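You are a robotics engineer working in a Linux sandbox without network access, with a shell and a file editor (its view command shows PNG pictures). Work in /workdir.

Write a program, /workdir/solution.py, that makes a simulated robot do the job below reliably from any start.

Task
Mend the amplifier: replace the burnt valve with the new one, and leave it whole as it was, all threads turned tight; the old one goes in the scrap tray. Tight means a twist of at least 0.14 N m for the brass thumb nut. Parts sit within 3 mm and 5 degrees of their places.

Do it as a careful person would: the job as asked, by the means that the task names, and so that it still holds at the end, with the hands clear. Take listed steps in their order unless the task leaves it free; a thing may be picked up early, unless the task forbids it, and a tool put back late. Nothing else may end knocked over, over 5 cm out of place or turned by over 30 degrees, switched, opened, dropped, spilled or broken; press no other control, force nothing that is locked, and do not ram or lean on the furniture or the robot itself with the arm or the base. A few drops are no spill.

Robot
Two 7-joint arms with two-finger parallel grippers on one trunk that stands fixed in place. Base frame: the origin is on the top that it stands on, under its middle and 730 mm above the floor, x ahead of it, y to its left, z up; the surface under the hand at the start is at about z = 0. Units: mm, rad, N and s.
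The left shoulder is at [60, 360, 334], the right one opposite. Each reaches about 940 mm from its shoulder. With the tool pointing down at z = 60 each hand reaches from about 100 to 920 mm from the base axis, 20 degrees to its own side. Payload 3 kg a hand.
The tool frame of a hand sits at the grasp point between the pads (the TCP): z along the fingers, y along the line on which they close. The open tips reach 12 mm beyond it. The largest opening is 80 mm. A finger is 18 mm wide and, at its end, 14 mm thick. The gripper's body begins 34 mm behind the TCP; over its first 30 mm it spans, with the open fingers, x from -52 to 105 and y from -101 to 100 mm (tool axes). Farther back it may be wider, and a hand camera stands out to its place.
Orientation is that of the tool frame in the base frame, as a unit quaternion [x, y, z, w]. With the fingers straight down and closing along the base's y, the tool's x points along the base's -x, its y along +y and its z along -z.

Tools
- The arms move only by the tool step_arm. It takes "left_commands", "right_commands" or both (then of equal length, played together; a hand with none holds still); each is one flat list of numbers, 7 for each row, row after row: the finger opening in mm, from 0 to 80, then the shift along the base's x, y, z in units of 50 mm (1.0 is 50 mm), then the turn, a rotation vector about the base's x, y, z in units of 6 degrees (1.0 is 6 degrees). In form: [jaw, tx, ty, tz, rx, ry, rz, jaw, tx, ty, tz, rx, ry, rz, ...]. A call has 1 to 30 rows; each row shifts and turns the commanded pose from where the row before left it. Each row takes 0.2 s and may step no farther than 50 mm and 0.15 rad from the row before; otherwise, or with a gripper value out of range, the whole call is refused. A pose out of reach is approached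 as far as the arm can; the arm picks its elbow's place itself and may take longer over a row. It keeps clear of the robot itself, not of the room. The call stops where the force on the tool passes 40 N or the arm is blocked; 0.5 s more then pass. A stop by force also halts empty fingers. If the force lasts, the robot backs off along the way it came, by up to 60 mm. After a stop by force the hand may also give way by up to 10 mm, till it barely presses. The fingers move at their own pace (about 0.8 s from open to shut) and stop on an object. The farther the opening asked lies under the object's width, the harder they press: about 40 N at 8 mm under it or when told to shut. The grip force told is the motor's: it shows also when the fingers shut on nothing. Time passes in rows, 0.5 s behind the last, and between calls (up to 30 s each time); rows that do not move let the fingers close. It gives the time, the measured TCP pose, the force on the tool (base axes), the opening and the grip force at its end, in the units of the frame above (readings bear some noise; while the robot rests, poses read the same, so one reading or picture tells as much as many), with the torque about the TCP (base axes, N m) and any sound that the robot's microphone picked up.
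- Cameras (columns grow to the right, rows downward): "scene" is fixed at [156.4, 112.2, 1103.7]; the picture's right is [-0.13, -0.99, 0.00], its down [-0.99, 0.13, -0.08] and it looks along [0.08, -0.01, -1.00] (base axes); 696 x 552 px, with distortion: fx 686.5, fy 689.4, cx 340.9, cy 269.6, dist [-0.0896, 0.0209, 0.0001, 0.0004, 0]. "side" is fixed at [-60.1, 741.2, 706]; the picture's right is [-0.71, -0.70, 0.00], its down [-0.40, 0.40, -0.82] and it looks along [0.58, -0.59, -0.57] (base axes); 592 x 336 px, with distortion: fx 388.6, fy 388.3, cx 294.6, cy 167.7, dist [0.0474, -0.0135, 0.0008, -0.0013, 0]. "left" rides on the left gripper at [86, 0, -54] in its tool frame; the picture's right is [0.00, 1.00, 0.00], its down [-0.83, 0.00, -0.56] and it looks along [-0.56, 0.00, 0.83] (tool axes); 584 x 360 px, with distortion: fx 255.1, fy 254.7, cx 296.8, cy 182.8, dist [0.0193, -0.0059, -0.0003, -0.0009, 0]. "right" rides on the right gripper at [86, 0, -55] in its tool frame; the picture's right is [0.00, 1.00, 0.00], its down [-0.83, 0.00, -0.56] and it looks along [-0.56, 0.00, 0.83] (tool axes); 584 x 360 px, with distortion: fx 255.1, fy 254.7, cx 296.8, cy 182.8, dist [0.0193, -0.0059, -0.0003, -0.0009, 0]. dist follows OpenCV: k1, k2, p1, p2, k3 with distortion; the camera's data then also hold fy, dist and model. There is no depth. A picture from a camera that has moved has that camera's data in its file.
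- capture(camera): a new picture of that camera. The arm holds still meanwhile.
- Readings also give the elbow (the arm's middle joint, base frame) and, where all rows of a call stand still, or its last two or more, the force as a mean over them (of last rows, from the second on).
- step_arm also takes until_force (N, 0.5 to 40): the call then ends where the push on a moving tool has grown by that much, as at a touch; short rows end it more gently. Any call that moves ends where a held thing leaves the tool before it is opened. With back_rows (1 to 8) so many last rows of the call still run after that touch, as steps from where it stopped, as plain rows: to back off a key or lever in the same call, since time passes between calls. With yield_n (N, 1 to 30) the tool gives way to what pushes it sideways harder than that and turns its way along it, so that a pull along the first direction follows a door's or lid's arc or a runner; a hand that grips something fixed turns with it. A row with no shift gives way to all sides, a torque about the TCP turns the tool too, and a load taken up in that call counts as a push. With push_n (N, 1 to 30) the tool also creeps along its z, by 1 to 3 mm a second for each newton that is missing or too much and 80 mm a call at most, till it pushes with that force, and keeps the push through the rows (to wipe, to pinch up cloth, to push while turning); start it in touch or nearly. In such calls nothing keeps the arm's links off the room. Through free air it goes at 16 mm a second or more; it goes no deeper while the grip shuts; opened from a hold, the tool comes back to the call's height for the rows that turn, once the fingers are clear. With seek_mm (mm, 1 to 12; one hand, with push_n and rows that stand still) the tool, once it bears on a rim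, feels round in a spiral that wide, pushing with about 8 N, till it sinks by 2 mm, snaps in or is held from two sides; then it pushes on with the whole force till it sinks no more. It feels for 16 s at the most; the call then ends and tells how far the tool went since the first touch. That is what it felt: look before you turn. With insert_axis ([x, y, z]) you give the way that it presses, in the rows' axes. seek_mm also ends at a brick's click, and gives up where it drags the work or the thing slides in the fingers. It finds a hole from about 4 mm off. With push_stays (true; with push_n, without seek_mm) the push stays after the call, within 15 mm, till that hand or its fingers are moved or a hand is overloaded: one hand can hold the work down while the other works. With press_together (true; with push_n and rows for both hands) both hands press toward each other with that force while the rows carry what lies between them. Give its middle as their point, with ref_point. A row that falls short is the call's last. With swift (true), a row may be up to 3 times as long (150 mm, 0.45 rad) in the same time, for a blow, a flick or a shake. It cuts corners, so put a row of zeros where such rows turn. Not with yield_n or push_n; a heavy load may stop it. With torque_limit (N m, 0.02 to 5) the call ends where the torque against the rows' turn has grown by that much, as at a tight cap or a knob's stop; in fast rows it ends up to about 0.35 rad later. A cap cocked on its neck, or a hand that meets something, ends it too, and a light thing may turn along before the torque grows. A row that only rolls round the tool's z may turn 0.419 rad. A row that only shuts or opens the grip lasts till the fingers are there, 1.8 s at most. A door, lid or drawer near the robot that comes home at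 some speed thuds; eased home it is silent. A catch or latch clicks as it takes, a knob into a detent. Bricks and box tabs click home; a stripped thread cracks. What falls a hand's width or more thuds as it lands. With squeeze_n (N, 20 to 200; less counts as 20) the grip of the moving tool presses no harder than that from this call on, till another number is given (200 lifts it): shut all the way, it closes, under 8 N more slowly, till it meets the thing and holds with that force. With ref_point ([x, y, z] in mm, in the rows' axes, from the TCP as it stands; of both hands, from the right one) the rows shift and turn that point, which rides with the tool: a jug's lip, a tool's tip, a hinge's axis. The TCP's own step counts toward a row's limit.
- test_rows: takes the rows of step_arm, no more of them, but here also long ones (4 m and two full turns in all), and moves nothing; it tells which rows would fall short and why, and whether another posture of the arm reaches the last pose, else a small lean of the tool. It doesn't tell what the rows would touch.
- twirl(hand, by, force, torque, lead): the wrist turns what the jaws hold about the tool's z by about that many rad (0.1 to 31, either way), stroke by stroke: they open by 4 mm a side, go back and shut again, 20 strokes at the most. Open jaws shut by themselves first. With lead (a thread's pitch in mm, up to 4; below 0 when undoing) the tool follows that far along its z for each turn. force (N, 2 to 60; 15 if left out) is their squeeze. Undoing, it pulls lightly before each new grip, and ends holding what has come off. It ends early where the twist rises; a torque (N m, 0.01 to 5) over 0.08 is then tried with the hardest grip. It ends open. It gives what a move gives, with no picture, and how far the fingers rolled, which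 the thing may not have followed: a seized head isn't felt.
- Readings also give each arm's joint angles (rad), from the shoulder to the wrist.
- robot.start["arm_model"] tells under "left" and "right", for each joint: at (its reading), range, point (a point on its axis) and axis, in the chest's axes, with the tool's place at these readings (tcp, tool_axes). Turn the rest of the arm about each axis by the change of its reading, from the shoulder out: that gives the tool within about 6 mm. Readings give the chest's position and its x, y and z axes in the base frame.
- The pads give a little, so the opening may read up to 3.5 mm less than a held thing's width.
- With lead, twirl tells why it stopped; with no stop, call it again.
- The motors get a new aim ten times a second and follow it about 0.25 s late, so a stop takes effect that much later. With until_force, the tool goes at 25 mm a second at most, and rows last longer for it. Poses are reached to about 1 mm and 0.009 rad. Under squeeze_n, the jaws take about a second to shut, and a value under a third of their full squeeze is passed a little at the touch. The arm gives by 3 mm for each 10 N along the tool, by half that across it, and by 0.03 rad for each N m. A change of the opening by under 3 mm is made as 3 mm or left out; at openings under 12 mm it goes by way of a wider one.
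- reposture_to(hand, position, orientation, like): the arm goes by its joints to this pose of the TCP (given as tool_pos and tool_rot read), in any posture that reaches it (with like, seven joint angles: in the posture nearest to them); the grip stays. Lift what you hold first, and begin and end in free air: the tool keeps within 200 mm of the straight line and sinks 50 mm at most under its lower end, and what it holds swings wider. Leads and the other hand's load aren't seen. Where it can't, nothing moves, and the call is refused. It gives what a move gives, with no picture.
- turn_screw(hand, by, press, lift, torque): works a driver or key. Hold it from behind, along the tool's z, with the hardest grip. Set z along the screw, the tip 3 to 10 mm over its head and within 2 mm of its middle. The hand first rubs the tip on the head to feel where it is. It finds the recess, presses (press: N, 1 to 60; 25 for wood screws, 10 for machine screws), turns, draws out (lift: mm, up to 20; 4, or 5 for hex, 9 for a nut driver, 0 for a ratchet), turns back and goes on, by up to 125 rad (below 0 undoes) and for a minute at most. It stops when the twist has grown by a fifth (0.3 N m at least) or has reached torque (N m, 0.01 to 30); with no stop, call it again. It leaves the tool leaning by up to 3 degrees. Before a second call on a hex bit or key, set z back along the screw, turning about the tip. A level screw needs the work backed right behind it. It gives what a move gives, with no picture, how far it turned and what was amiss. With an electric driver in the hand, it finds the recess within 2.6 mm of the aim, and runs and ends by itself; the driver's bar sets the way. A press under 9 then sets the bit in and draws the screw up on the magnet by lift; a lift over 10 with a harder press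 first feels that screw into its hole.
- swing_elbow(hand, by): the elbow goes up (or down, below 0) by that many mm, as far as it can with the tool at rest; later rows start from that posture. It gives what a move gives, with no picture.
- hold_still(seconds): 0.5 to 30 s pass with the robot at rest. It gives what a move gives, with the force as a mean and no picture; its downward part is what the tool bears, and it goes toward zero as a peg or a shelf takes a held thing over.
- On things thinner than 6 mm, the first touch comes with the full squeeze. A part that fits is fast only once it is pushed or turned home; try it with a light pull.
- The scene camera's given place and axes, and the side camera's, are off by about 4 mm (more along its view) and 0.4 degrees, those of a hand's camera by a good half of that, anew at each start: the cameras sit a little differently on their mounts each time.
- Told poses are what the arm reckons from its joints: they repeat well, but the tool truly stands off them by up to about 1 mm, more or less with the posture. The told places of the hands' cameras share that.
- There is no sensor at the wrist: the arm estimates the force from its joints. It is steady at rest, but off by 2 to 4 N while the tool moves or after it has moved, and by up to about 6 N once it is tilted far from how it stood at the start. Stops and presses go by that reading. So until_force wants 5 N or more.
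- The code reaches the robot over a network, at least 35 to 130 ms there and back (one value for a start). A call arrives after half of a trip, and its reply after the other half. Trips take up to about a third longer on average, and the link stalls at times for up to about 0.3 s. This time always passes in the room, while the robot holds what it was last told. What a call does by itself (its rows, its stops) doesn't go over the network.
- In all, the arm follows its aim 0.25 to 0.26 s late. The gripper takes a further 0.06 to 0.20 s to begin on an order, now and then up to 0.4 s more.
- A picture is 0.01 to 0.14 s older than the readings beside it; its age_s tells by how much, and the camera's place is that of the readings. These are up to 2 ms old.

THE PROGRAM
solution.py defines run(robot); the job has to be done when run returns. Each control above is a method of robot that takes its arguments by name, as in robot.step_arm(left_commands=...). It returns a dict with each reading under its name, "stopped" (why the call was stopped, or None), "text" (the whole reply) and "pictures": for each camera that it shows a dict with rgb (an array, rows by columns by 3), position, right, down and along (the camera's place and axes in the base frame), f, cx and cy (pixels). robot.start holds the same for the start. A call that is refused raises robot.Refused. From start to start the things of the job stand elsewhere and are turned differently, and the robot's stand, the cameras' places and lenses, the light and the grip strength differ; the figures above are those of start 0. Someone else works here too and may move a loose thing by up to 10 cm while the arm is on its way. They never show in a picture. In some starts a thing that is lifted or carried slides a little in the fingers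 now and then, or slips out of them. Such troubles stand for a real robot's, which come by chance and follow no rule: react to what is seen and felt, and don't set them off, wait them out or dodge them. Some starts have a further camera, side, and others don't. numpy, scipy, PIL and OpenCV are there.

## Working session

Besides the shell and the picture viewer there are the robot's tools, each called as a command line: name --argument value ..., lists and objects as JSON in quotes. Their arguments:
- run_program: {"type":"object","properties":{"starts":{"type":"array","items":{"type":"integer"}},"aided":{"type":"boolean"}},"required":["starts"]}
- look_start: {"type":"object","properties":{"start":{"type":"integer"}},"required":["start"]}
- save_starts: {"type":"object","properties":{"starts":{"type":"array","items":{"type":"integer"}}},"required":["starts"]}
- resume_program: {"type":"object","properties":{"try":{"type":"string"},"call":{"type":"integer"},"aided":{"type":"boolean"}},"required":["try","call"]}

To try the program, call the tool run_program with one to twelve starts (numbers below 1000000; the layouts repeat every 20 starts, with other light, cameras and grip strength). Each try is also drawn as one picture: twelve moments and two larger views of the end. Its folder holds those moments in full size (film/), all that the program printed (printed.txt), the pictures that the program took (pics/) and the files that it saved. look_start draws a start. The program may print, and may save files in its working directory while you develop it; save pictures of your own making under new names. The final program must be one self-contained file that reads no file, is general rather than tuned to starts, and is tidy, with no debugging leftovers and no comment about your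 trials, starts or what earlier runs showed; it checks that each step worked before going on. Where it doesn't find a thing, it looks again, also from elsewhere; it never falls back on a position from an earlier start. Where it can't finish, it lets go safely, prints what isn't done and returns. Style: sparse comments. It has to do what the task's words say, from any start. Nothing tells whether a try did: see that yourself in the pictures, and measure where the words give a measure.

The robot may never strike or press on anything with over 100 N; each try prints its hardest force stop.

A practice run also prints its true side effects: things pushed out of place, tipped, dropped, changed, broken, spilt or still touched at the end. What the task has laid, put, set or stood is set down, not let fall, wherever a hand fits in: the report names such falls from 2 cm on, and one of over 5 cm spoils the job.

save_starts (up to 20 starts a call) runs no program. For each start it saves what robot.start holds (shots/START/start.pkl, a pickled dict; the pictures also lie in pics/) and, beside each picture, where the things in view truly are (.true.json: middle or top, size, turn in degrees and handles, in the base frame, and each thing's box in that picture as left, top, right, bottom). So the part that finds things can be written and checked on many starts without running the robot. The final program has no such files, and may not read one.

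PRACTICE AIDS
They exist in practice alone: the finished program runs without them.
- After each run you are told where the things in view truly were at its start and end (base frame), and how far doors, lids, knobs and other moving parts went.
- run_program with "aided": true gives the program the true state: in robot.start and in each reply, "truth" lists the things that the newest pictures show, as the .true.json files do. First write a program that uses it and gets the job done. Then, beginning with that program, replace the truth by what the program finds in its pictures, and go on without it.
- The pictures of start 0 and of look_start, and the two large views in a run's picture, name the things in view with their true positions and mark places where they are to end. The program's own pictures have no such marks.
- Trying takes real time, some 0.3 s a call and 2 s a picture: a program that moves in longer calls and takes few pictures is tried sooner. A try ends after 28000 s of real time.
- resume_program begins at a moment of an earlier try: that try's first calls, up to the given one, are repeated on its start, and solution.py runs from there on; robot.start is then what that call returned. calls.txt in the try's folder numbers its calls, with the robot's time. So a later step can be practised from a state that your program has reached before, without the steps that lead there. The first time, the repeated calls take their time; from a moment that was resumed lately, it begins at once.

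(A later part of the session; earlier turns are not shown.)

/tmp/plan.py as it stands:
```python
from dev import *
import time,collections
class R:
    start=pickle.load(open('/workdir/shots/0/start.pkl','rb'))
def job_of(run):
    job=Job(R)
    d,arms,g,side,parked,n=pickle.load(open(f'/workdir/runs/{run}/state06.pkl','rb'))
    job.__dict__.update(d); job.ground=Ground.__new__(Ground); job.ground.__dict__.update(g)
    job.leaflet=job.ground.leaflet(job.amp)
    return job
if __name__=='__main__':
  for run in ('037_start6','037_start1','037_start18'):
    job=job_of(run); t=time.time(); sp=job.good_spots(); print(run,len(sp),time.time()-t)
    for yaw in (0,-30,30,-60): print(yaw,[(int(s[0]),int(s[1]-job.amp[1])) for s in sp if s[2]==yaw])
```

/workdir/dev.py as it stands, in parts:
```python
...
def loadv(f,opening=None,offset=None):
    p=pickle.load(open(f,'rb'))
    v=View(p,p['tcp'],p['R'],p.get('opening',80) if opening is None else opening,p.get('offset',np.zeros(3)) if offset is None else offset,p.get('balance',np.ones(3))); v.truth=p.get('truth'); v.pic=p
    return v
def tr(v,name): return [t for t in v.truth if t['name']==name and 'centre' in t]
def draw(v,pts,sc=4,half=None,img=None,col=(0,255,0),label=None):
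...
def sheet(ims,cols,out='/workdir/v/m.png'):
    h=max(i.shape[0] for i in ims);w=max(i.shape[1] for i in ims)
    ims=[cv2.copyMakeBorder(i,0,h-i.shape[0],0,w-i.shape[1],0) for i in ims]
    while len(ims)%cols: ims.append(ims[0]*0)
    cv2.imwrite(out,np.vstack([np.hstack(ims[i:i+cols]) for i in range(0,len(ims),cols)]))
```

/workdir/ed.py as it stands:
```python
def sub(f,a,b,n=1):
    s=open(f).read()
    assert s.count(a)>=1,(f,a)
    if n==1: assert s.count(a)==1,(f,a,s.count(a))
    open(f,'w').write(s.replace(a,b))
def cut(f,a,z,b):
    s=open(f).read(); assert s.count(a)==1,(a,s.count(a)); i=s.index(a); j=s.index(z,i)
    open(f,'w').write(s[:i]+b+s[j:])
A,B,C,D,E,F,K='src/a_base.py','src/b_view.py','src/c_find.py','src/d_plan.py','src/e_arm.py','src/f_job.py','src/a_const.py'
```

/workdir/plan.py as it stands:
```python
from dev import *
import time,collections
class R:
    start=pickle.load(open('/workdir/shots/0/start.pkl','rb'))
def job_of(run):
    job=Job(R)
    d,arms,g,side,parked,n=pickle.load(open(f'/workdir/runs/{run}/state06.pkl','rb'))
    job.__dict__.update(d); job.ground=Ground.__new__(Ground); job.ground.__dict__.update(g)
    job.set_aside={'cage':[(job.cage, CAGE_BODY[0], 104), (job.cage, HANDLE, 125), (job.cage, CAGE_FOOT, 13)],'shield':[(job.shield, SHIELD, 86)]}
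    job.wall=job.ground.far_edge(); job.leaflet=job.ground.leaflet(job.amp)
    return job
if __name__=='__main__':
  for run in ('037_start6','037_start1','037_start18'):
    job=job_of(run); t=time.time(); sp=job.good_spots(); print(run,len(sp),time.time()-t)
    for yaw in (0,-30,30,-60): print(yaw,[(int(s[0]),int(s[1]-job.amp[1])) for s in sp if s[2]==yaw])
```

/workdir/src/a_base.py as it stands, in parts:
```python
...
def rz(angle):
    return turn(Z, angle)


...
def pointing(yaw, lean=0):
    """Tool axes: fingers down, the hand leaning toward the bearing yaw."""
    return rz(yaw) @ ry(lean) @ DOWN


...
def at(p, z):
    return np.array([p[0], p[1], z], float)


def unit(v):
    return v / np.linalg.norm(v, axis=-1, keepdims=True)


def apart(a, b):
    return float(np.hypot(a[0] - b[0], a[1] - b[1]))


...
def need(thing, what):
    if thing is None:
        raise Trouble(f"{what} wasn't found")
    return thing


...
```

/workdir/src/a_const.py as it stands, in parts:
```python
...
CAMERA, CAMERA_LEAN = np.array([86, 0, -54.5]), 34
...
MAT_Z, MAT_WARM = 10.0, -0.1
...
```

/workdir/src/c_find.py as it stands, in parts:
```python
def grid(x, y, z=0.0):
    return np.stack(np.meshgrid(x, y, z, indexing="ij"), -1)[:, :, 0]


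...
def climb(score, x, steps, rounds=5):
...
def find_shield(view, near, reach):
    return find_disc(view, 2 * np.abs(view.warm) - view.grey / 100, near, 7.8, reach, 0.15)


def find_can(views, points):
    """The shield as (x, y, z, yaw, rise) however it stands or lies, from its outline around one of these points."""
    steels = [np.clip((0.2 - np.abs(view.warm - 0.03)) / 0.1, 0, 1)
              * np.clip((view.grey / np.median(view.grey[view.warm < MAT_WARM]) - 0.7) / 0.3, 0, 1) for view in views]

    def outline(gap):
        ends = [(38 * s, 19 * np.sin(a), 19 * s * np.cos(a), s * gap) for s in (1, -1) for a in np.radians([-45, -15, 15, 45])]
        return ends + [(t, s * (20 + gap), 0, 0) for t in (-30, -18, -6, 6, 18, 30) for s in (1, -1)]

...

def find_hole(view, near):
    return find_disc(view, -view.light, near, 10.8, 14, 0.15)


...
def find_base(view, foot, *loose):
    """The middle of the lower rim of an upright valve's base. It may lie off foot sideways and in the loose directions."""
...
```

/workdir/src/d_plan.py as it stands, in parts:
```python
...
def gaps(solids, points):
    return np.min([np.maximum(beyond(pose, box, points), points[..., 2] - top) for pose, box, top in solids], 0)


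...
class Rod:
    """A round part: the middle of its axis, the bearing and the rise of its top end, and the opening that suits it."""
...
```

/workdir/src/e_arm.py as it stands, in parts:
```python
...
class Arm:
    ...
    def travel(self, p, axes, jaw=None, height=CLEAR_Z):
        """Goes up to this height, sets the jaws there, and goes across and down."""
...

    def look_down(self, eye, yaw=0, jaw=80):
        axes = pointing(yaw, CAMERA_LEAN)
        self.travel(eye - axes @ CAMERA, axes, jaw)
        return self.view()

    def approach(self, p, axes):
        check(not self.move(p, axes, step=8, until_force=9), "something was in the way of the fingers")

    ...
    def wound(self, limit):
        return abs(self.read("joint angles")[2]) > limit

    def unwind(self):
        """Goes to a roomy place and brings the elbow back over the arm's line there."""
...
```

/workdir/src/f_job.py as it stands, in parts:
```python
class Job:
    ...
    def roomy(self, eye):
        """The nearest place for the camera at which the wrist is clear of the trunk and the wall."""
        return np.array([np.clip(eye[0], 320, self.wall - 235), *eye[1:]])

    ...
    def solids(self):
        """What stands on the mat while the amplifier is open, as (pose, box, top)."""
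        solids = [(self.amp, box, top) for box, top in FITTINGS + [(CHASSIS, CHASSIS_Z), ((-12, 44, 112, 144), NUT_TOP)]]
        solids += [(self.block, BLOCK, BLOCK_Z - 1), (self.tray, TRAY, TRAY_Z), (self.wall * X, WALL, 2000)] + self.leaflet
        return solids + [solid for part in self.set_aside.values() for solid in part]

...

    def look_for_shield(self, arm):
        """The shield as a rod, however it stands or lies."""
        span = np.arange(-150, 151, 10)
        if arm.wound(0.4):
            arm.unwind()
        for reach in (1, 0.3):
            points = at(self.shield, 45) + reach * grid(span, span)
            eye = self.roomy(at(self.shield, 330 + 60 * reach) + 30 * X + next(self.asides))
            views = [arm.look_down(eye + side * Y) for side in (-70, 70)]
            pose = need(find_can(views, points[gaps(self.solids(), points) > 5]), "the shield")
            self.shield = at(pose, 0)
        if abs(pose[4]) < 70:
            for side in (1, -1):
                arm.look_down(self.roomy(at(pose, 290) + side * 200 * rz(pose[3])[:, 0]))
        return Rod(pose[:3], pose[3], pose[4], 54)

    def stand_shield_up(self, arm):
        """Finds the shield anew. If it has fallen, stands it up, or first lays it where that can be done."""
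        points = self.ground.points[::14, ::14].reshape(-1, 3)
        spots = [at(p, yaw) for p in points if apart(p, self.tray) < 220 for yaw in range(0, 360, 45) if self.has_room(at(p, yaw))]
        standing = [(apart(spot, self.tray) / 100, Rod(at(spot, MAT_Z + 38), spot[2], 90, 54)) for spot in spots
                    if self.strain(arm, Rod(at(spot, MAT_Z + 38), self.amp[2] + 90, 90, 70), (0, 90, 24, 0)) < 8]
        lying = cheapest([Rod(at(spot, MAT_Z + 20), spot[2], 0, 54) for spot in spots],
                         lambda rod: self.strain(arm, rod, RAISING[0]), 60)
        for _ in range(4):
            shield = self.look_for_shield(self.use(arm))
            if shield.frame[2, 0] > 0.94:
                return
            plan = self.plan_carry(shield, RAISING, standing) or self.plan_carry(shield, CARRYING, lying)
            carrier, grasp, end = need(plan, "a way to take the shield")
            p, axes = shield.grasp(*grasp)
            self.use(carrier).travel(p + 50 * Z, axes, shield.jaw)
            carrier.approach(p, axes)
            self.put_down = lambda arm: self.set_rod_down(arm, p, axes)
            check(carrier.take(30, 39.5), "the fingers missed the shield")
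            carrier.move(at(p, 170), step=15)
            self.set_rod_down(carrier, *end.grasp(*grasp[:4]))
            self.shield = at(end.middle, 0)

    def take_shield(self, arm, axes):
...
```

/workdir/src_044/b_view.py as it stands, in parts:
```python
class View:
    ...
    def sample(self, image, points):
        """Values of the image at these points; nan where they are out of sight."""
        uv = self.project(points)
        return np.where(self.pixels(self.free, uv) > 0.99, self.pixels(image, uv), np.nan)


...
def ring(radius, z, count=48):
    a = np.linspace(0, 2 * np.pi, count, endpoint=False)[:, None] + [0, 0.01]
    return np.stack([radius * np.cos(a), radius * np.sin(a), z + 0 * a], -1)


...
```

View /workdir/v/m.png

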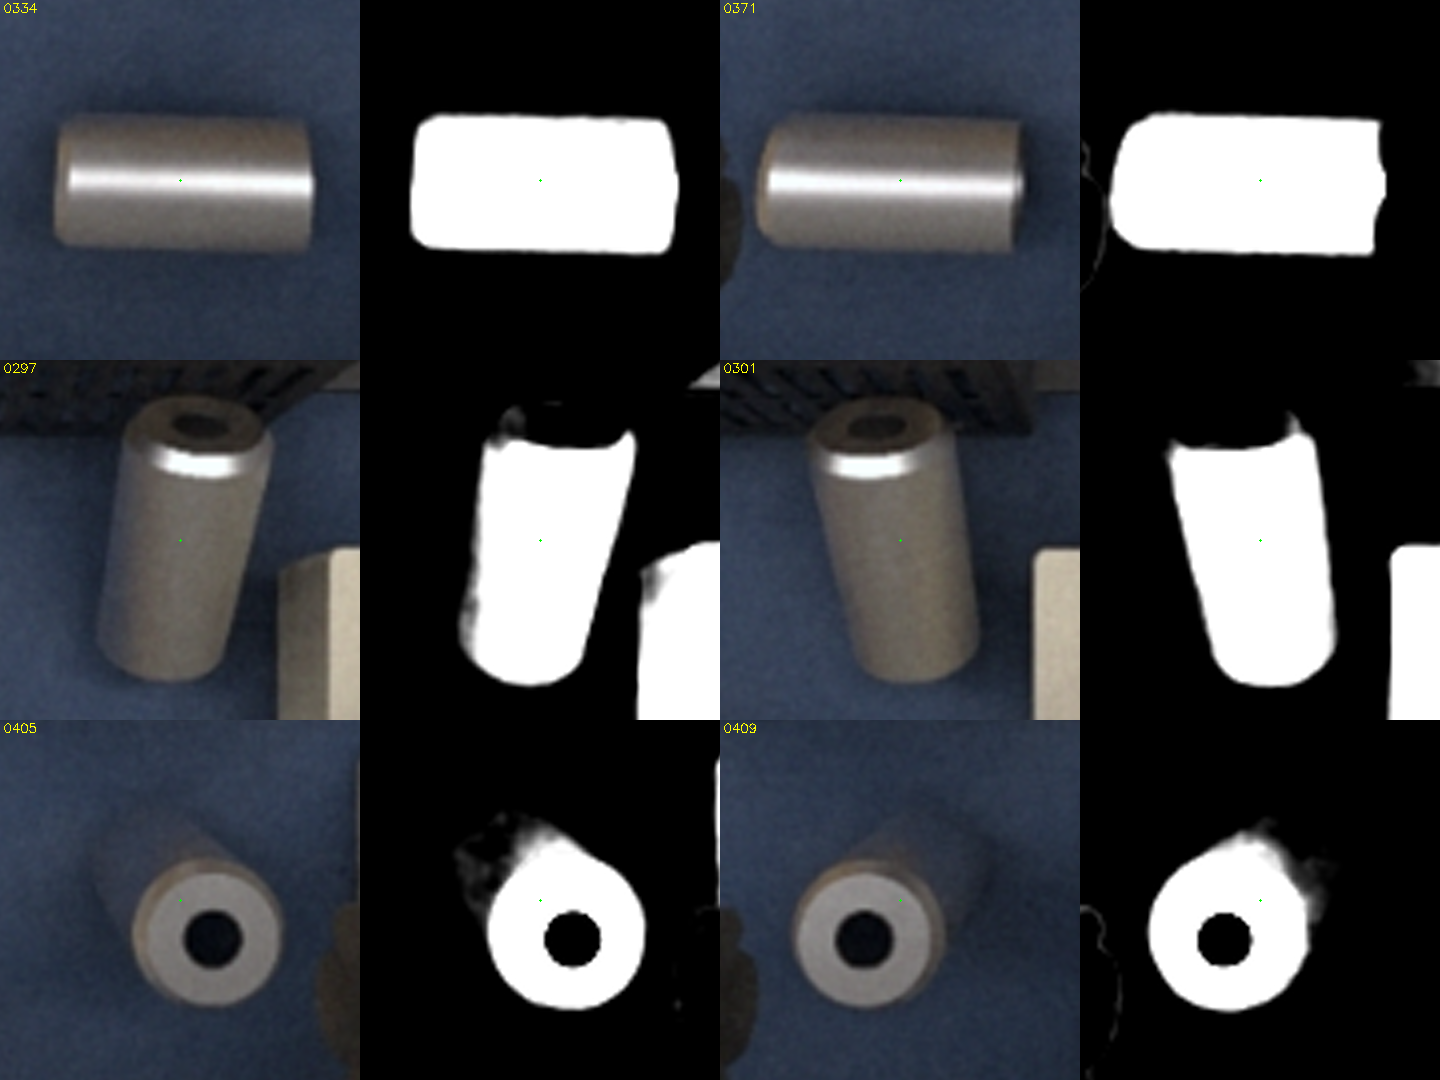

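```bash
cd /workdir && cat > t.py <<'E'
from ed import *
cut(C,'def find_can(','def find_hole(','''def can_middle(x, y, rise):
    return np.stack([x, y, MAT_Z + 20 * np.abs(np.cos(np.radians(rise))) + 38 * np.abs(np.sin(np.radians(rise)))], -1)


def find_can(views, points):
    """The shield as (x, y, yaw, rise) however it rests on the mat, from its outline around one of these points."""
    steels = [np.clip((0.2 - np.abs(view.warm - 0.03)) / 0.1, 0, 1)
              * np.clip((view.grey / np.median(view.grey[view.warm < MAT_WARM]) - 0.7) / 0.3, 0, 1) for view in views]

    def outline(gap):
        ends = [(38 * s, 19 * np.sin(a), 19 * s * np.cos(a), s * gap) for s in (1, -1) for a in np.radians([-45, -15, 15, 45])]
        return ends + [(t, s * (20 + gap), 0, 0) for t in (-30, -18, -6, 6, 18, 30) for s in (1, -1)]

    inner, outer = (np.concatenate([outline(gap) for gap in widths]) for widths in ((-1.5, -5, -14), (1.5, 5)))

    def score(poses):
        (yaw, rise), middle = np.radians(poses[:, 2:].T), can_middle(*poses[:, [0, 1, 3]].T)
        along, total = np.stack([np.cos(yaw) * np.cos(rise), np.sin(yaw) * np.cos(rise), np.sin(rise)], 1), 0
        for view, steel in zip(views, steels):
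            sight = unit(view.eye - middle)
            across = unit(np.cross(along, sight))
            bulge = np.cross(along, across) * np.sign((along * sight).sum(1, keepdims=True))
            frame = np.stack([along, across, bulge, np.cross(sight, across)], 1)
            a, b = (np.nan_to_num(view.sample(steel, middle[:, None] + spots @ frame), nan=0.5) for spots in (inner, outer))
            total = total + (a.mean(1) - b.mean(1)) / len(views)
        return total

    points = points[np.any([view.sample(steel, points) > 0.5 for view, steel in zip(views, steels)], 0)]
    best, pose = 0.5, None
    for rise in (0, 20, 40, 60, 90) if len(points) else ():
        trials = np.array([(x, y, yaw, rise) for x, y, _ in points for yaw in range(0, 360, 20)])
        x, fit = climb(score, trials[np.argmax(score(trials))], (4, 4, 6, 6))
        if fit > best:
            best, pose = fit, x
    return pose


''')
E
python t.py; cat > t_can.py <<'E'
from plan import *
import sys
cases=[('044_start25',['p0292*','p0295*']),('044_start25',['p0302*','p0297*']),('044_start100',['p0319*','p0322*']),('044_start25',['p0282*','p0285*'])]
cases+=[('046_start25',['p%04d*'%a,'p%04d*'%b]) for a,b in ((292,294),(297,301),(329,331),(334,338),(362,364),(367,371),(400,402),(405,409))]
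_c=climb
def climb2(*a,**k):
    r=_c(*a,**k); print('     ',r[0],round(r[1],3)); return r
import dev; dev.climb=climb2
for run,fs in cases:
    job=job_of('044'+run[3:]); job.set_aside.pop('shield')
    vs=[loadv(glob.glob(f'runs/{run}/'+f)[0]) for f in fs]; T=tr(vs[0],'valve shield')[0]; near=np.array(T['centre'])+[13,-24,0]
    span=np.arange(-150,151,10.); pts=(at(near,45)+grid(span,span)); pts=pts[gaps(job.solids(),pts)>5]
    t=time.time(); print(run,fs,find_can(vs,pts), T['centre'],T['yaw'],T['tilt'], round(time.time()-t,1))
E
python t_can.py
```

```text
      [ 313.25 -110.25  171.75   22.5 ] 0.653
      [ 313.   -112.25  178.88   41.75] 0.853
      [ 313.25 -112.25  178.5    41.88] 0.853
      [ 313.   -112.25  178.62   41.62] 0.853
      [ 318.   -113.75   12.75  113.25] 0.611
044_start25 ['p0292*', 'p0295*'] [ 313.25 -112.25  178.5    41.88] [311.0, -111.0, 50.0] -92.0 49 0.7
      [ 314.75 -117.75  195.     10.5 ] 0.595
      [ 313.75 -112.25  179.25   41.  ] 0.803
      [ 311.75 -112.5   180.38   44.12] 0.839
      [ 311.75 -112.5   180.12   44.25] 0.839
      [ 317.75 -113.25   11.25  113.25] 0.632
044_start25 ['p0302*', 'p0297*'] [ 311.75 -112.5   180.12   44.25] [311.0, -111.0, 50.0] -92.0 49 0.6
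      [315.25 -64.   193.88  13.88] 0.576
      [315.75 -58.75 179.25  41.  ] 0.859
      [316.   -58.5  178.5   41.12] 0.859
      [315.75 -58.75 178.88  40.88] 0.859
      [319.   -60.25  -6.75 113.25] 0.566
044_start100 ['p0319*', 'p0322*'] [315.75 -58.75 178.88  40.88] [313.0, -58.0, 49.0] -91.0 51 0.8
      [520.75  -4.    91.62   0.  ] 0.406
      [517.25 -20.    98.5   11.  ] 0.428
      [516.   -25.75 100.75  18.25] 0.422
      [ 401.5  -114.75   83.25   77.25] 0.522
      [ 405.5  -114.25  -23.25   97.5 ] 0.458
044_start25 ['p0282*', 'p0285*'] [ 401.5  -114.75   83.25   77.25] [402.0, -109.0, 48.0] -90.0 0 0.6
      [ 312.5  -111.75    0.    -23.25] 0.809
      [ 313.25 -111.    177.75   25.25] 0.819
      [ 313.25 -111.75  179.62   43.38] 0.841
      [ 313.25 -111.75  179.62   43.12] 0.841
      [ 319.25 -111.5    -0.75  113.25] 0.794
046_start25 ['p0292*', 'p0294*'] [ 313.25 -111.75  179.62   43.12] [311.0, -111.0, 50.0] -92.0 49 0.6
      [ 314.   -108.    169.      9.75] 0.645
      [ 322.   -111.    180.     33.88] 0.73
      [ 313.5  -111.25  179.62   42.25] 0.822
      [ 313.5  -111.25  179.38   42.  ] 0.822
      [ 322.5  -111.75    9.75  113.25] 0.661
046_start25 ['p0297*', 'p0301*'] [ 313.5  -111.25  179.38   42.  ] [311.0, -111.0, 50.0] -92.0 49 0.6
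      [ 571.5  -266.75   87.5    -6.  ] 0.768
      [ 569.5 -266.    93.5   17. ] 0.749
      [ 569.5  -266.     93.62   17.12] 0.749
      [ 565.25 -253.75  121.88   56.62] 0.673
      [ 565.75 -248.5     5.25  108.  ] 0.708
046_start25 ['p0329*', 'p0331*'] [ 571.5  -266.75   87.5    -6.  ] [572.0, -267.0, 30.0] -2.0 90 0.8
      [ 571.   -267.5    85.25   -8.25] 0.662
      [ 571.   -267.5   264.88    8.38] 0.661
      [ 568.25 -265.5   259.25   22.75] 0.616
      [ 566.   -246.    211.38   69.  ] 0.557
      [ 566.75 -241.25   -8.25  107.25] 0.581
046_start25 ['p0334*', 'p0338*'] [ 571.   -267.5    85.25   -8.25] [572.0, -267.0, 30.0] -2.0 90 0.7
      [ 568.  -265.5   93.5   16.5] 0.87
      [ 569.25 -266.25  265.62    8.75] 0.866
      [ 567.5  -267.     95.12   19.75] 0.861
      [ 563.75 -257.    238.88   54.38] 0.732
      [ 564.25 -249.     17.25  108.75] 0.684
046_start25 ['p0362*', 'p0364*'] [ 568.  -265.5   93.5   16.5] [570.0, -266.0, 30.0] -2.0 90 0.8
      [ 569.5  -266.    266.75    4.88] 0.817
      [ 568.  -269.    92.5   11. ] 0.824
      [ 565.75 -267.5   261.12   22.75] 0.771
      [ 562.25 -259.25  234.38   55.5 ] 0.714
      [ 563.25 -285.25  -15.75  107.25] 0.618
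046_start25 ['p0367*', 'p0371*'] [ 568.  -269.    92.5   11. ] [570.0, -266.0, 30.0] -2.0 90 0.5
      [ 524.25 -101.    270.62   -4.12] 0.481
      [ 524.25 -100.75  270.62   -3.25] 0.479
      [ 559.75 -201.    196.75   61.  ] 0.618
      [ 557.25 -205.5   179.5    67.12] 0.715
      [ 547.75 -205.25   -9.75   94.5 ] 0.689
046_start25 ['p0400*', 'p0402*'] [ 557.25 -205.5   179.5    67.12] [547.0, -204.0, 48.0] -179.0 0 0.6
      [ 520.5 -100.    88.     0. ] 0.505
      [ 514.75 -108.25  112.75   38.38] 0.432
      [ 514.5  -109.5   118.38   48.62] 0.447
      [ 558.5  -205.    179.88   63.38] 0.708
      [ 517.25 -124.5     1.12   99.  ] 0.589
046_start25 ['p0405*', 'p0409*'] [ 558.5  -205.    179.88   63.38] [547.0, -204.0, 48.0] -179.0 0 0.9
```

```bash
cd /workdir && cat > t.py <<'E'
from ed import *
sub(C,'def find_can(views, points):\n    """The shield as (x, y, yaw, rise) however it rests on the mat, from its outline around one of these points."""',
 'def find_can(views, points, solids):\n    """The shield as (x, y, yaw, rise) however it rests on the mat, from its outline around one of these points."""')
sub(C,'''        return total

    points = points[np.any([view.sample(steel, points) > 0.5 for view, steel in zip(views, steels)], 0)]
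    best, pose = 0.5, None
    for rise in (0, 20, 40, 60, 90) if len(points) else ():
        trials = np.array([(x, y, yaw, rise) for x, y, _ in points for yaw in range(0, 360, 20)])
        x, fit = climb(score, trials[np.argmax(score(trials))], (4, 4, 6, 6))
        if fit > best:
            best, pose = fit, x
    return pose
''','''        return total - 0.06 * (rise != 0) - (gaps(solids, middle) < 12)

    points = points[np.any([view.sample(steel, points) > 0.5 for view, steel in zip(views, steels)], 0)]
    best, pose = 0.4, None
    for rise in (0, 30, 55, 85) if len(points) else ():
        trials = np.array([(x, y, yaw, rise) for x, y, _ in points for yaw in range(0, 360, 20)])
        x, fit = climb(score, trials[np.argmax(score(trials))], (4, 4, 6, min(rise, 6)))
        if fit > best:
            best, pose = fit, x
    return pose
''')
cut(E,'    def look_down(self','    def approach','''    def look_down(self, eye, yaw=0, jaw=80, target=None):
        """A picture from this place, straight down or of the target."""
        axes = pointing(yaw, CAMERA_LEAN)
        if target is not None:
            axes = Rotation.from_rotvec(np.cross(unit(target - eye), Z)).as_matrix() @ axes
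        self.travel(eye - axes @ CAMERA, axes, jaw)
        return self.view()

''')
cut(F,'    def look_for_shield(self','    def stand_shield_up','''    def look_for_shield(self, arm):
        """The shield as a rod if it has fallen, None if it stands. Its top end is the one farther from self.shield."""
        span, middle = np.arange(-150, 151, 10), at(self.shield, 40)
        if arm.wound(0.4):
            arm.unwind()
        for reach in (1, 0.3):
            eye = self.roomy(at(middle, 330 + 60 * reach) + 30 * X + next(self.asides))
            views = [arm.look_down(eye + side * Y, target=middle) for side in (-70, 70)]
            x, y, yaw, rise = need(find_can(views, middle + reach * grid(span, span), self.solids()), "the shield")
            tops = [find_shield(view, np.array([x, y, MAT_Z + 76]), 25) for view in views]
            if all(top is not None for top in tops) and apart(*tops) < 3:
                self.shield = at(tops[0], 0)
                return None
            middle = can_middle(x, y, rise)
        backward = rise < 0 or rise == 0 and (middle - self.shield) @ rz(yaw)[:, 0] < 0
        return Rod(middle, yaw + 180 * backward, abs(rise), 54)

''')
sub(F,'''            if shield.frame[2, 0] > 0.94:
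                return
''','''            if shield is None:
                return
''')
sub(F,'''            self.shield = at(end.middle, 0)
''','''            self.shield = at(end.middle - 38 * end.frame[:, 0], 0)
''')
E
python t.py; sed -i 's/; pts=pts\[gaps(job.solids(),pts)>5\]//; s/find_can(vs,pts)/(r:=find_can(vs,pts,job.solids())), [find_shield(v,at(r,86),25) for v in vs]/' t_can.py; python t_can.py
```

```text
      [ 313.75 -120.    197.25    0.  ] 0.547
      [ 313.25 -112.25  178.5    42.  ] 0.793
      [ 313.25 -112.25  178.5    41.88] 0.793
      [ 311.5  -112.    143.12   64.75] 0.432
044_start25 ['p0292*', 'p0295*'] [ 313.25 -112.25  178.5    42.  ] [None, None] [311.0, -111.0, 50.0] -92.0 49 1.2
      [ 313.25 -120.25  198.      0.  ] 0.542
      [ 312.   -112.5   179.62   44.62] 0.779
      [ 311.75 -112.5   180.38   44.12] 0.779
      [ 300.5  -109.5   318.12   63.62] 0.393
044_start25 ['p0302*', 'p0297*'] [ 311.75 -112.5   180.38   44.12] [None, None] [311.0, -111.0, 50.0] -92.0 49 1.2
      [314.   -66.75 196.88   0.  ] 0.476
      [315.75 -58.75 178.88  40.88] 0.799
      [316.   -58.5  178.5   41.12] 0.799
      [309.   -59.75 117.25  69.62] 0.417
044_start100 ['p0319*', 'p0322*'] [315.75 -58.75 178.88  40.88] [None, None] [313.0, -58.0, 49.0] -91.0 51 1.2
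      [ 402.  -112.    99.5    0. ] 0.246
      [ 404.5  -102.    257.     41.62] 0.295
      [ 516.   -131.75  201.5    54.62] 0.311
      [ 405.5  -114.5   162.75   83.12] 0.392Traceback (most recent call last):
  File "/workdir/t_can.py", line 13, in <module>
    t=time.time(); print(run,fs,(r:=find_can(vs,pts,job.solids())), [find_shield(v,at(r,86),25) for v in vs], T['centre'],T['yaw'],T['tilt'], round(time.time()-t,1))
                                                                                   ~~^^^^^^
  File "/workdir/src/a_base.py", line 42, in at
    return np.array([p[0], p[1], z], float)
                     ~^^^
TypeError: 'NoneType' object is not subscriptable
```

```bash
cd /workdir && cat > t.py <<'E'
from dev import *
import time
for f in sorted(glob.glob('runs/044_start*/p*_r_look_down.pkl'))+sorted(glob.glob('runs/046_start25/p04*_r_look_down.pkl')):
    v=loadv(f); T=tr(v,'valve shield')
    if not T or T[0]['centre'][2]>60 or T[0]['tilt']>3: continue
    c=np.array(T[0]['centre'])
    t=time.time()
    r=find_shield(v,at(c+[40,-50,0],86),110)
    print(f,v.eye,c,r,round(time.time()-t,2))
E
python t.py
```

```text
runs/044_start100/p0169_r_look_down.pkl [391.73 124.62 428.  ] [402. -60.  48.] [401.77 -61.76  86.  ] 0.19
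runs/044_start100/p0306_r_look_down.pkl [393.63 122.43 428.7 ] [402. -60.  48.] [401.61 -61.7   86.  ] 0.16
runs/044_start103/p0169_r_look_down.pkl [389.42  25.23 433.05] [ 400. -161.   48.] [ 398.71 -162.15   86.  ] 0.27
runs/044_start103/p0277_r_look_down.pkl [390.74  24.62 434.06] [ 400. -161.   48.] [ 398.96 -162.12   86.  ] 0.26
runs/044_start104/p0169_r_look_down.pkl [390.45  76.08 430.49] [ 400. -112.   48.] [ 399.11 -111.2    86.  ] 0.27
runs/044_start104/p0325_r_look_down.pkl [391.34  70.79 431.47] [ 400. -112.   48.] [ 399.44 -111.75   86.  ] 0.27
runs/044_start107/p0169_r_look_down.pkl [391.68  74.8  429.4 ] [ 401. -109.   48.] [ 400.69 -108.73   86.  ] 0.27
runs/044_start107/p0307_r_look_down.pkl [390.98  77.71 429.51] [ 401. -109.   48.] [ 400.68 -108.82   86.  ] 0.28
runs/044_start109/p0178_r_look_down.pkl [392.14 126.43 427.53] [401. -62.  48.] [400.19 -63.1   86.  ] 0.27
runs/044_start109/p0263_r_look_down.pkl [392.63 124.14 427.85] [401. -62.  48.] [400.61 -62.95  86.  ] 0.27
runs/044_start111/p0184_r_look_down.pkl [392.3   74.08 435.49] [ 401. -111.   48.] [ 399.38 -112.39   86.  ] 0.27
runs/044_start111/p0297_r_look_down.pkl [393.01  72.04 435.58] [ 401. -111.   48.] [ 399.   -112.66   86.  ] 0.17
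runs/044_start114/p0169_r_look_down.pkl [393.94  75.71 434.81] [ 402. -109.   48.] [ 402.41 -108.87   86.  ] 0.16
runs/044_start114/p0280_r_look_down.pkl [392.43  75.42 433.9 ] [ 402. -109.   48.] [ 402.07 -109.32   86.  ] 0.2
runs/044_start21/p0170_r_look_down.pkl [390.98  74.97 430.95] [ 399. -110.   48.] [ 398.34 -110.25   86.  ] 0.16
runs/044_start21/p0315_r_look_down.pkl [390.88  74.27 431.65] [ 399. -110.   48.] [ 398.58 -110.33   86.  ] 0.17
runs/044_start22/p0170_r_look_down.pkl [391.63  72.79 422.38] [ 402. -109.   48.] [ 400.48 -108.93   86.  ] 0.18
runs/044_start22/p0280_r_look_down.pkl [394.33  70.71 422.48] [ 402. -109.   48.] [ 400.52 -109.05   86.  ] 0.21
runs/044_start22/p0294_r_look_down.pkl [391.36  73.23 422.57] [ 395. -109.   48.] [ 392.87 -110.48   86.  ] 0.21
runs/044_start25/p0170_r_look_down.pkl [393.86  75.31 433.62] [ 402. -109.   48.] [ 402.71 -109.85   86.  ] 0.2
runs/044_start25/p0282_r_look_down.pkl [391.25  72.7  432.52] [ 402. -109.   48.] [ 402.47 -110.35   86.  ] 0.17
runs/044_start27/p0184_r_look_down.pkl [392.97  76.13 431.33] [ 399. -111.   48.] [ 396.23 -110.68   86.  ] 0.16
runs/044_start27/p0301_r_look_down.pkl [392.77  72.53 431.15] [ 399. -111.   48.] [ 396.56 -110.99   86.  ] 0.16
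runs/044_start39/p0162_r_look_down.pkl [394.85  74.19 429.38] [ 401. -111.   48.] [ 399.47 -110.19   86.  ] 0.23
runs/044_start39/p0309_r_look_down.pkl [394.35  73.09 430.38] [ 401. -111.   48.] [ 399.4  -110.26   86.  ] 0.23
runs/046_start25/p0400_r_look_down.pkl [ 461.54 -277.51  393.62] [ 547. -204.   48.] [ 546.51 -204.56   86.  ] 0.22
runs/046_start25/p0402_r_look_down.pkl [ 461.93 -137.1   392.91] [ 547. -204.   48.] [ 546.83 -204.69   86.  ] 0.22
runs/046_start25/p0405_r_look_down.pkl [ 461.64 -274.91  350.62] [ 547. -204.   48.] [ 546.32 -204.31   86.  ] 0.17
runs/046_start25/p0409_r_look_down.pkl [ 462.55 -134.09  350.92] [ 547. -204.   48.] [ 546.69 -204.56   86.  ] 0.16
runs/046_start25/p0412_r_look_down.pkl [392.75  75.61 432.41] [ 547. -204.   48.] [ 547.09 -205.18   86.  ] 0.15
```

```bash
cd /workdir && cat > t.py <<'E'
from ed import *
sub(C,'"""The shield as (x, y, yaw, rise) however it rests on the mat, from its outline around one of these points."""','"""The fallen shield as (x, y, yaw, rise), from its outline around one of these points."""')
sub(C,'for rise in (0, 30, 55, 85) if','for rise in (0, 30, 50) if')
sub(C,'best, pose = 0.4, None\n    for rise','best, pose = 0.5, None\n    for rise')
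sub(F,'''            x, y, yaw, rise = need(find_can(views, middle + reach * grid(span, span), self.solids()), "the shield")
            tops = [find_shield(view, np.array([x, y, MAT_Z + 76]), 25) for view in views]
            if all(top is not None for top in tops) and apart(*tops) < 3:
                self.shield = at(tops[0], 0)
                return None
''','''            tops = [find_shield(view, at(middle, MAT_Z + 76), 120 * reach) for view in views]
            if all(top is not None for top in tops) and apart(*tops) < 3:
                self.shield = at(tops[0], 0)
                return None
            x, y, yaw, rise = need(find_can(views, middle + reach * grid(span, span), self.solids()), "the shield")
''')
E
python t.py; sed -i 's/at(r,86),25/at(near,86),120/' t_can.py; python t_can.py | grep -v "^   "
```

```text
044_start25 ['p0292*', 'p0295*'] [ 313.25 -112.25  178.5    42.  ] [array([384.23, -48.55,  86.  ]), None] [311.0, -111.0, 50.0] -92.0 49 1.2
044_start25 ['p0302*', 'p0297*'] [ 312.   -112.5   179.62   44.62] [array([385.29, -48.81,  86.  ]), array([382.31, -78.33,  86.  ])] [311.0, -111.0, 50.0] -92.0 49 1.2
044_start100 ['p0319*', 'p0322*'] [315.75 -58.75 178.88  40.88] [array([382.7 ,   2.41,  86.  ]), None] [313.0, -58.0, 49.0] -91.0 51 1.2
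044_start25 ['p0282*', 'p0285*'] None [array([ 402.47, -110.35,   86.  ]), array([ 401.  , -110.79,   86.  ])] [402.0, -109.0, 48.0] -90.0 0 1.1
046_start25 ['p0292*', 'p0294*'] [ 313.25 -111.75  179.62   43.25] [None, array([ 406.5 , -237.74,   86.  ])] [311.0, -111.0, 50.0] -92.0 49 1.0
046_start25 ['p0297*', 'p0301*'] [ 313.5  -111.25  179.62   42.12] [None, None] [311.0, -111.0, 50.0] -92.0 49 1.2
046_start25 ['p0329*', 'p0331*'] [ 572.5  -269.     88.62    0.  ] [None, None] [572.0, -267.0, 30.0] -2.0 90 0.7
046_start25 ['p0334*', 'p0338*'] [ 572.75 -266.5    87.88    0.  ] [None, array([ 474.88, -249.67,   86.  ])] [572.0, -267.0, 30.0] -2.0 90 0.7
046_start25 ['p0362*', 'p0364*'] [ 571.   -266.5    88.62    0.  ] [None, None] [570.0, -266.0, 30.0] -2.0 90 0.8
046_start25 ['p0367*', 'p0371*'] [ 570.5  -267.    268.25    0.  ] [None, None] [570.0, -266.0, 30.0] -2.0 90 0.8
046_start25 ['p0400*', 'p0402*'] [ 556.75 -204.75  183.5    68.  ] [array([ 546.54, -204.56,   86.  ]), array([ 546.8 , -204.68,   86.  ])] [547.0, -204.0, 48.0] -179.0 0 1.0
046_start25 ['p0405*', 'p0409*'] [ 558.25 -204.25  183.12   64.25] [array([ 546.32, -204.31,   86.  ]), array([ 546.69, -204.56,   86.  ])] [547.0, -204.0, 48.0] -179.0 0 1.0
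```

```bash
cd /workdir && cat > t.py <<'E'
from dev import *
ims=[]
for f in sorted(glob.glob('runs/04[4]_start*/p*_stand_valve_up.pkl')):
    v=loadv(f); T=[t for t in v.truth if 'valve' in t['name'] and 'centre' in t and t['centre'][2]>80 and apart(t['centre'],v.tcp)<40]
    foot=at(3.5*rz(-75)[:,0],-38.3)+v.tcp
    r=find_base(v,foot,X,Z)
    print(f[5:30],v.tcp,None if r is None else (r-foot)@rz(-75),[( (np.array(t['centre'])-v.tcp)@rz(-75),t['tilt'],t['yaw']) for t in T])
    ims.append(draw(v,(foot if r is None else r)+ring(16,0,24)[:,0],sc=2,half=80,label=f[5:20]))
sheet(ims,5)
E
python t.py; grep -h -A3 "stand_valve_up/touch" runs/044_start*/log.txt | grep "= touch" 
```

```text
044_start100/p0262_l_stan [427.6 377.7 115.8] [ 4.25 -0.8  -3.29] [(array([  0.78,   0.21, -12.8 ]), 3, 105.0)]
044_start103/p0235_l_stan [426.7 278.3 115. ] [ 4.18 -0.92 -2.74] [(array([  3.52,   0.4 , -13.  ]), 1, 105.0)]
044_start104/p0284_l_stan [426.4 327.7 115.9] [ 9.4  -0.46 -4.26] [(array([  4.95,   0.33, -12.9 ]), 2, 134.0)]
044_start107/p0267_l_stan [426.3 330.  115.8] [ 5.74  1.02 -3.28] [(array([  4.3 ,   0.61, -12.8 ]), 1, 105.0)]
044_start109/p0219_l_stan [425.8 378.1 115.8] [ 4.28  0.69 -3.2 ] [(array([  3.3 ,   0.36, -11.8 ]), 2, 105.0)]
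044_start111/p0253_l_stan [426.2 327.3 115.5] [ 5.02 -0.15 -2.26] [(array([  3.39,  -0.08, -11.5 ]), 1, 105.0)]
044_start114/p0238_l_stan [426.4 328.7 116. ] [ 6.96  0.85 -4.22] [(array([  3.99,   0.59, -13.  ]), 1, 107.0)]
044_start21/p0275_l_stand [425.9 328.8 114.5] [ 7.41  0.32 -3.17] [(array([  3.96,   0.08, -11.5 ]), 1, 105.0)]
044_start22/p0240_l_stand [428.5 327.9 115.6] [ 6.5  -0.13 -2.84] [(array([  3.9 ,  -0.53, -13.6 ]), 0, 106.0)]
044_start25/p0240_l_stand [426.7 329.  115.4] [ 3.9   0.87 -4.17] [(array([  1.04,   0.03, -13.4 ]), 3, 105.0)]
044_start27/p0259_l_stand [426.1 327.1 113.8] [ 8.32  0.3  -4.67] [(array([  4.45,   0.77, -12.8 ]), 1, 108.0)]
044_start39/p0261_l_stand [427.2 328.8 116. ] [ 9.47 -1.55 -4.03] [(array([  3.88,  -0.21, -13.  ]), 1, 75.0)]
```

View /workdir/v/m.png

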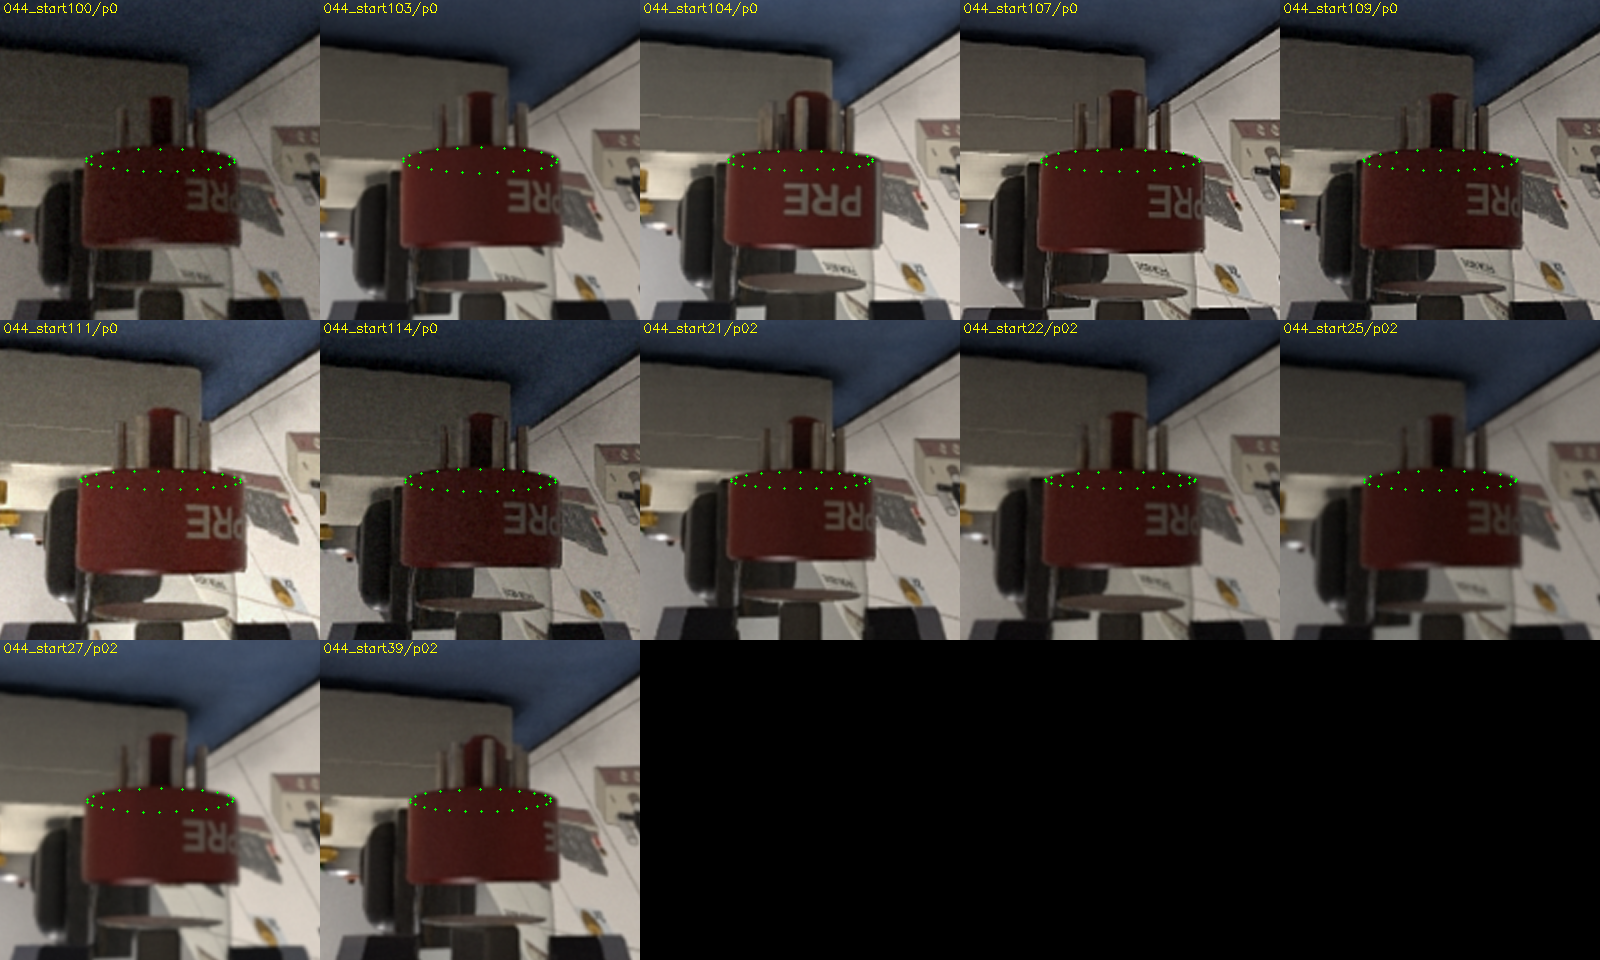

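```bash
cd /workdir && cat slides.py; python slides.py 2>&1 | tail -30; for d in runs/037_* runs/041_* runs/044_*; do echo $d $(grep -A12 "stand_valve_up/touch" $d/log.txt | grep "= touch" | awk '{print $3}'); done
```

```text
import re,glob,sys
for f in sorted(glob.glob('runs/%s*/log.txt'%(sys.argv[1] if len(sys.argv)>1 else '0'))):
    prev=None
    for l in open(f):
        m=re.match(r'(\d+) ([\d.]+) ([lr]) (\S*) .*at \[([^\]]*)\].* op ([\d.]+) ([\d.]+)',l)
        if not m: continue
        n,t,s,w,p,op,g=m.groups(); op=float(op); g=float(g); z=float(p.split()[2])
        if prev and prev[0]==s and g>10 and prev[2]>10 and abs(op-prev[1])>=0.25 and 'grip' not in w and 'press' not in w and 'stroke' not in w and 'seek' not in w and 'feel' not in w:
            print(f[5:-8],n,w,'z %.0f->%.0f'%(prev[3],z),'op %.1f->%.1f'%(prev[1],op),'g %.0f->%.0f'%(prev[2],g))
        prev=(s,op,g,z)
032_start3 262 stand_valve_up/g/touch z 99->67 op 25.9->25.5 g 28->27
032_start9 65 attempt/take_off_nut/lay_nut_down z 87->102 op 21.3->21.0 g 23->22
035_start11 470 start_nut/g/touch z 97->86 op 21.1->20.8 g 21->21
035_start2 149 attempt/take_off_cage/set_cage_down z 190->238 op 12.0->0.0 g 38->29
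035_start4 251 lay_valve_down/g/touch z 63->39 op 24.4->24.1 g 26->27
035_start9 321 attempt/put_on_nut/start_nut z 78->102 op 21.0->20.7 g 23->23
037_start13 119 take_off_nut/g/comes_up z 84->84 op 21.3->21.0 g 24->24
037_start13 120 take_off_nut/g/comes_up z 84->84 op 21.0->21.3 g 24->24
037_start15 65 take_off_nut/g/comes_up z 84->84 op 21.1->20.7 g 21->26
037_start2 211 stand_valve_up/lay_valve_down/fly z 38->110 op 26.4->26.0 g 30->28
037_start2 213 stand_valve_up/lay_valve_down/fly z 110->62 op 26.0->25.2 g 29->26
037_start2 313 attempt/fit_new_valve/plug_valve_in z 79->103 op 26.4->26.8 g 38->38
037_start5 167 attempt/scrap_burnt_valve z 114->135 op 26.7->26.2 g 29->28
037_start8 222 stand_valve_up/lay_valve_down/fly z 30->70 op 26.6->26.3 g 28->26
037_start8 229 lay_valve_down/g/touch z 46->39 op 26.3->25.9 g 26->25
041_start26 321 attempt/put_on_cage/fly z 266->266 op 11.9->11.5 g 46->46
041_start26 440 start_nut/g/touch z 97->86 op 21.0->20.6 g 22->23
041_start27 245 attempt/fit_new_valve/stand_valve_up z 29->99 op 26.7->26.2 g 26->24
041_start28 333 attempt/put_on_nut/start_nut z 85->85 op 21.0->20.7 g 22->22
041_start36 328 start_nut/g/touch z 97->85 op 21.1->20.8 g 22->26
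041_start36 425 start_nut/g/touch z 97->86 op 21.1->20.8 g 26->26
041_start37 276 plug_valve_in/g/touch z 154->125 op 26.7->26.4 g 44->44
044_start107 147 set_cage_down/g/touch z 145->121 op 11.7->12.1 g 39->39
044_start107 268 stand_valve_up/g/touch z 116->99 op 26.9->26.5 g 27->27
044_start107 364 start_nut/g/touch z 90->85 op 21.1->20.7 g 23->22
044_start111 225 stand_valve_up/lay_valve_down/fly z 29->69 op 26.7->26.4 g 26->26
044_start22 259 attempt/fit_new_valve/plug_valve_in z 79->104 op 26.6->27.3 g 38->37
044_start22 260 plug_valve_in/travel/fly z 104->215 op 27.3->26.6 g 37->38
044_start39 58 take_off_nut/g/comes_up z 83->83 op 21.1->20.7 g 24->23
046_start25 319 stand_shield_up/set_rod_down/fly z 171->71 op 39.4->39.0 g 27->26
runs/037_start1
runs/037_start10
runs/037_start12
runs/037_start13
runs/037_start15
runs/037_start16
runs/037_start18
runs/037_start19
runs/037_start2
runs/037_start5
runs/037_start6
runs/037_start8
runs/041_start21
runs/041_start22
runs/041_start24
runs/041_start25
runs/041_start26
runs/041_start27
runs/041_start28
runs/041_start32
runs/041_start33
runs/041_start36
runs/041_start37
runs/041_start39
runs/044_start100
runs/044_start103
runs/044_start104
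runs/044_start107
runs/044_start109
runs/044_start111
runs/044_start114
runs/044_start21
runs/044_start22
runs/044_start25
runs/044_start27
runs/044_start39
```

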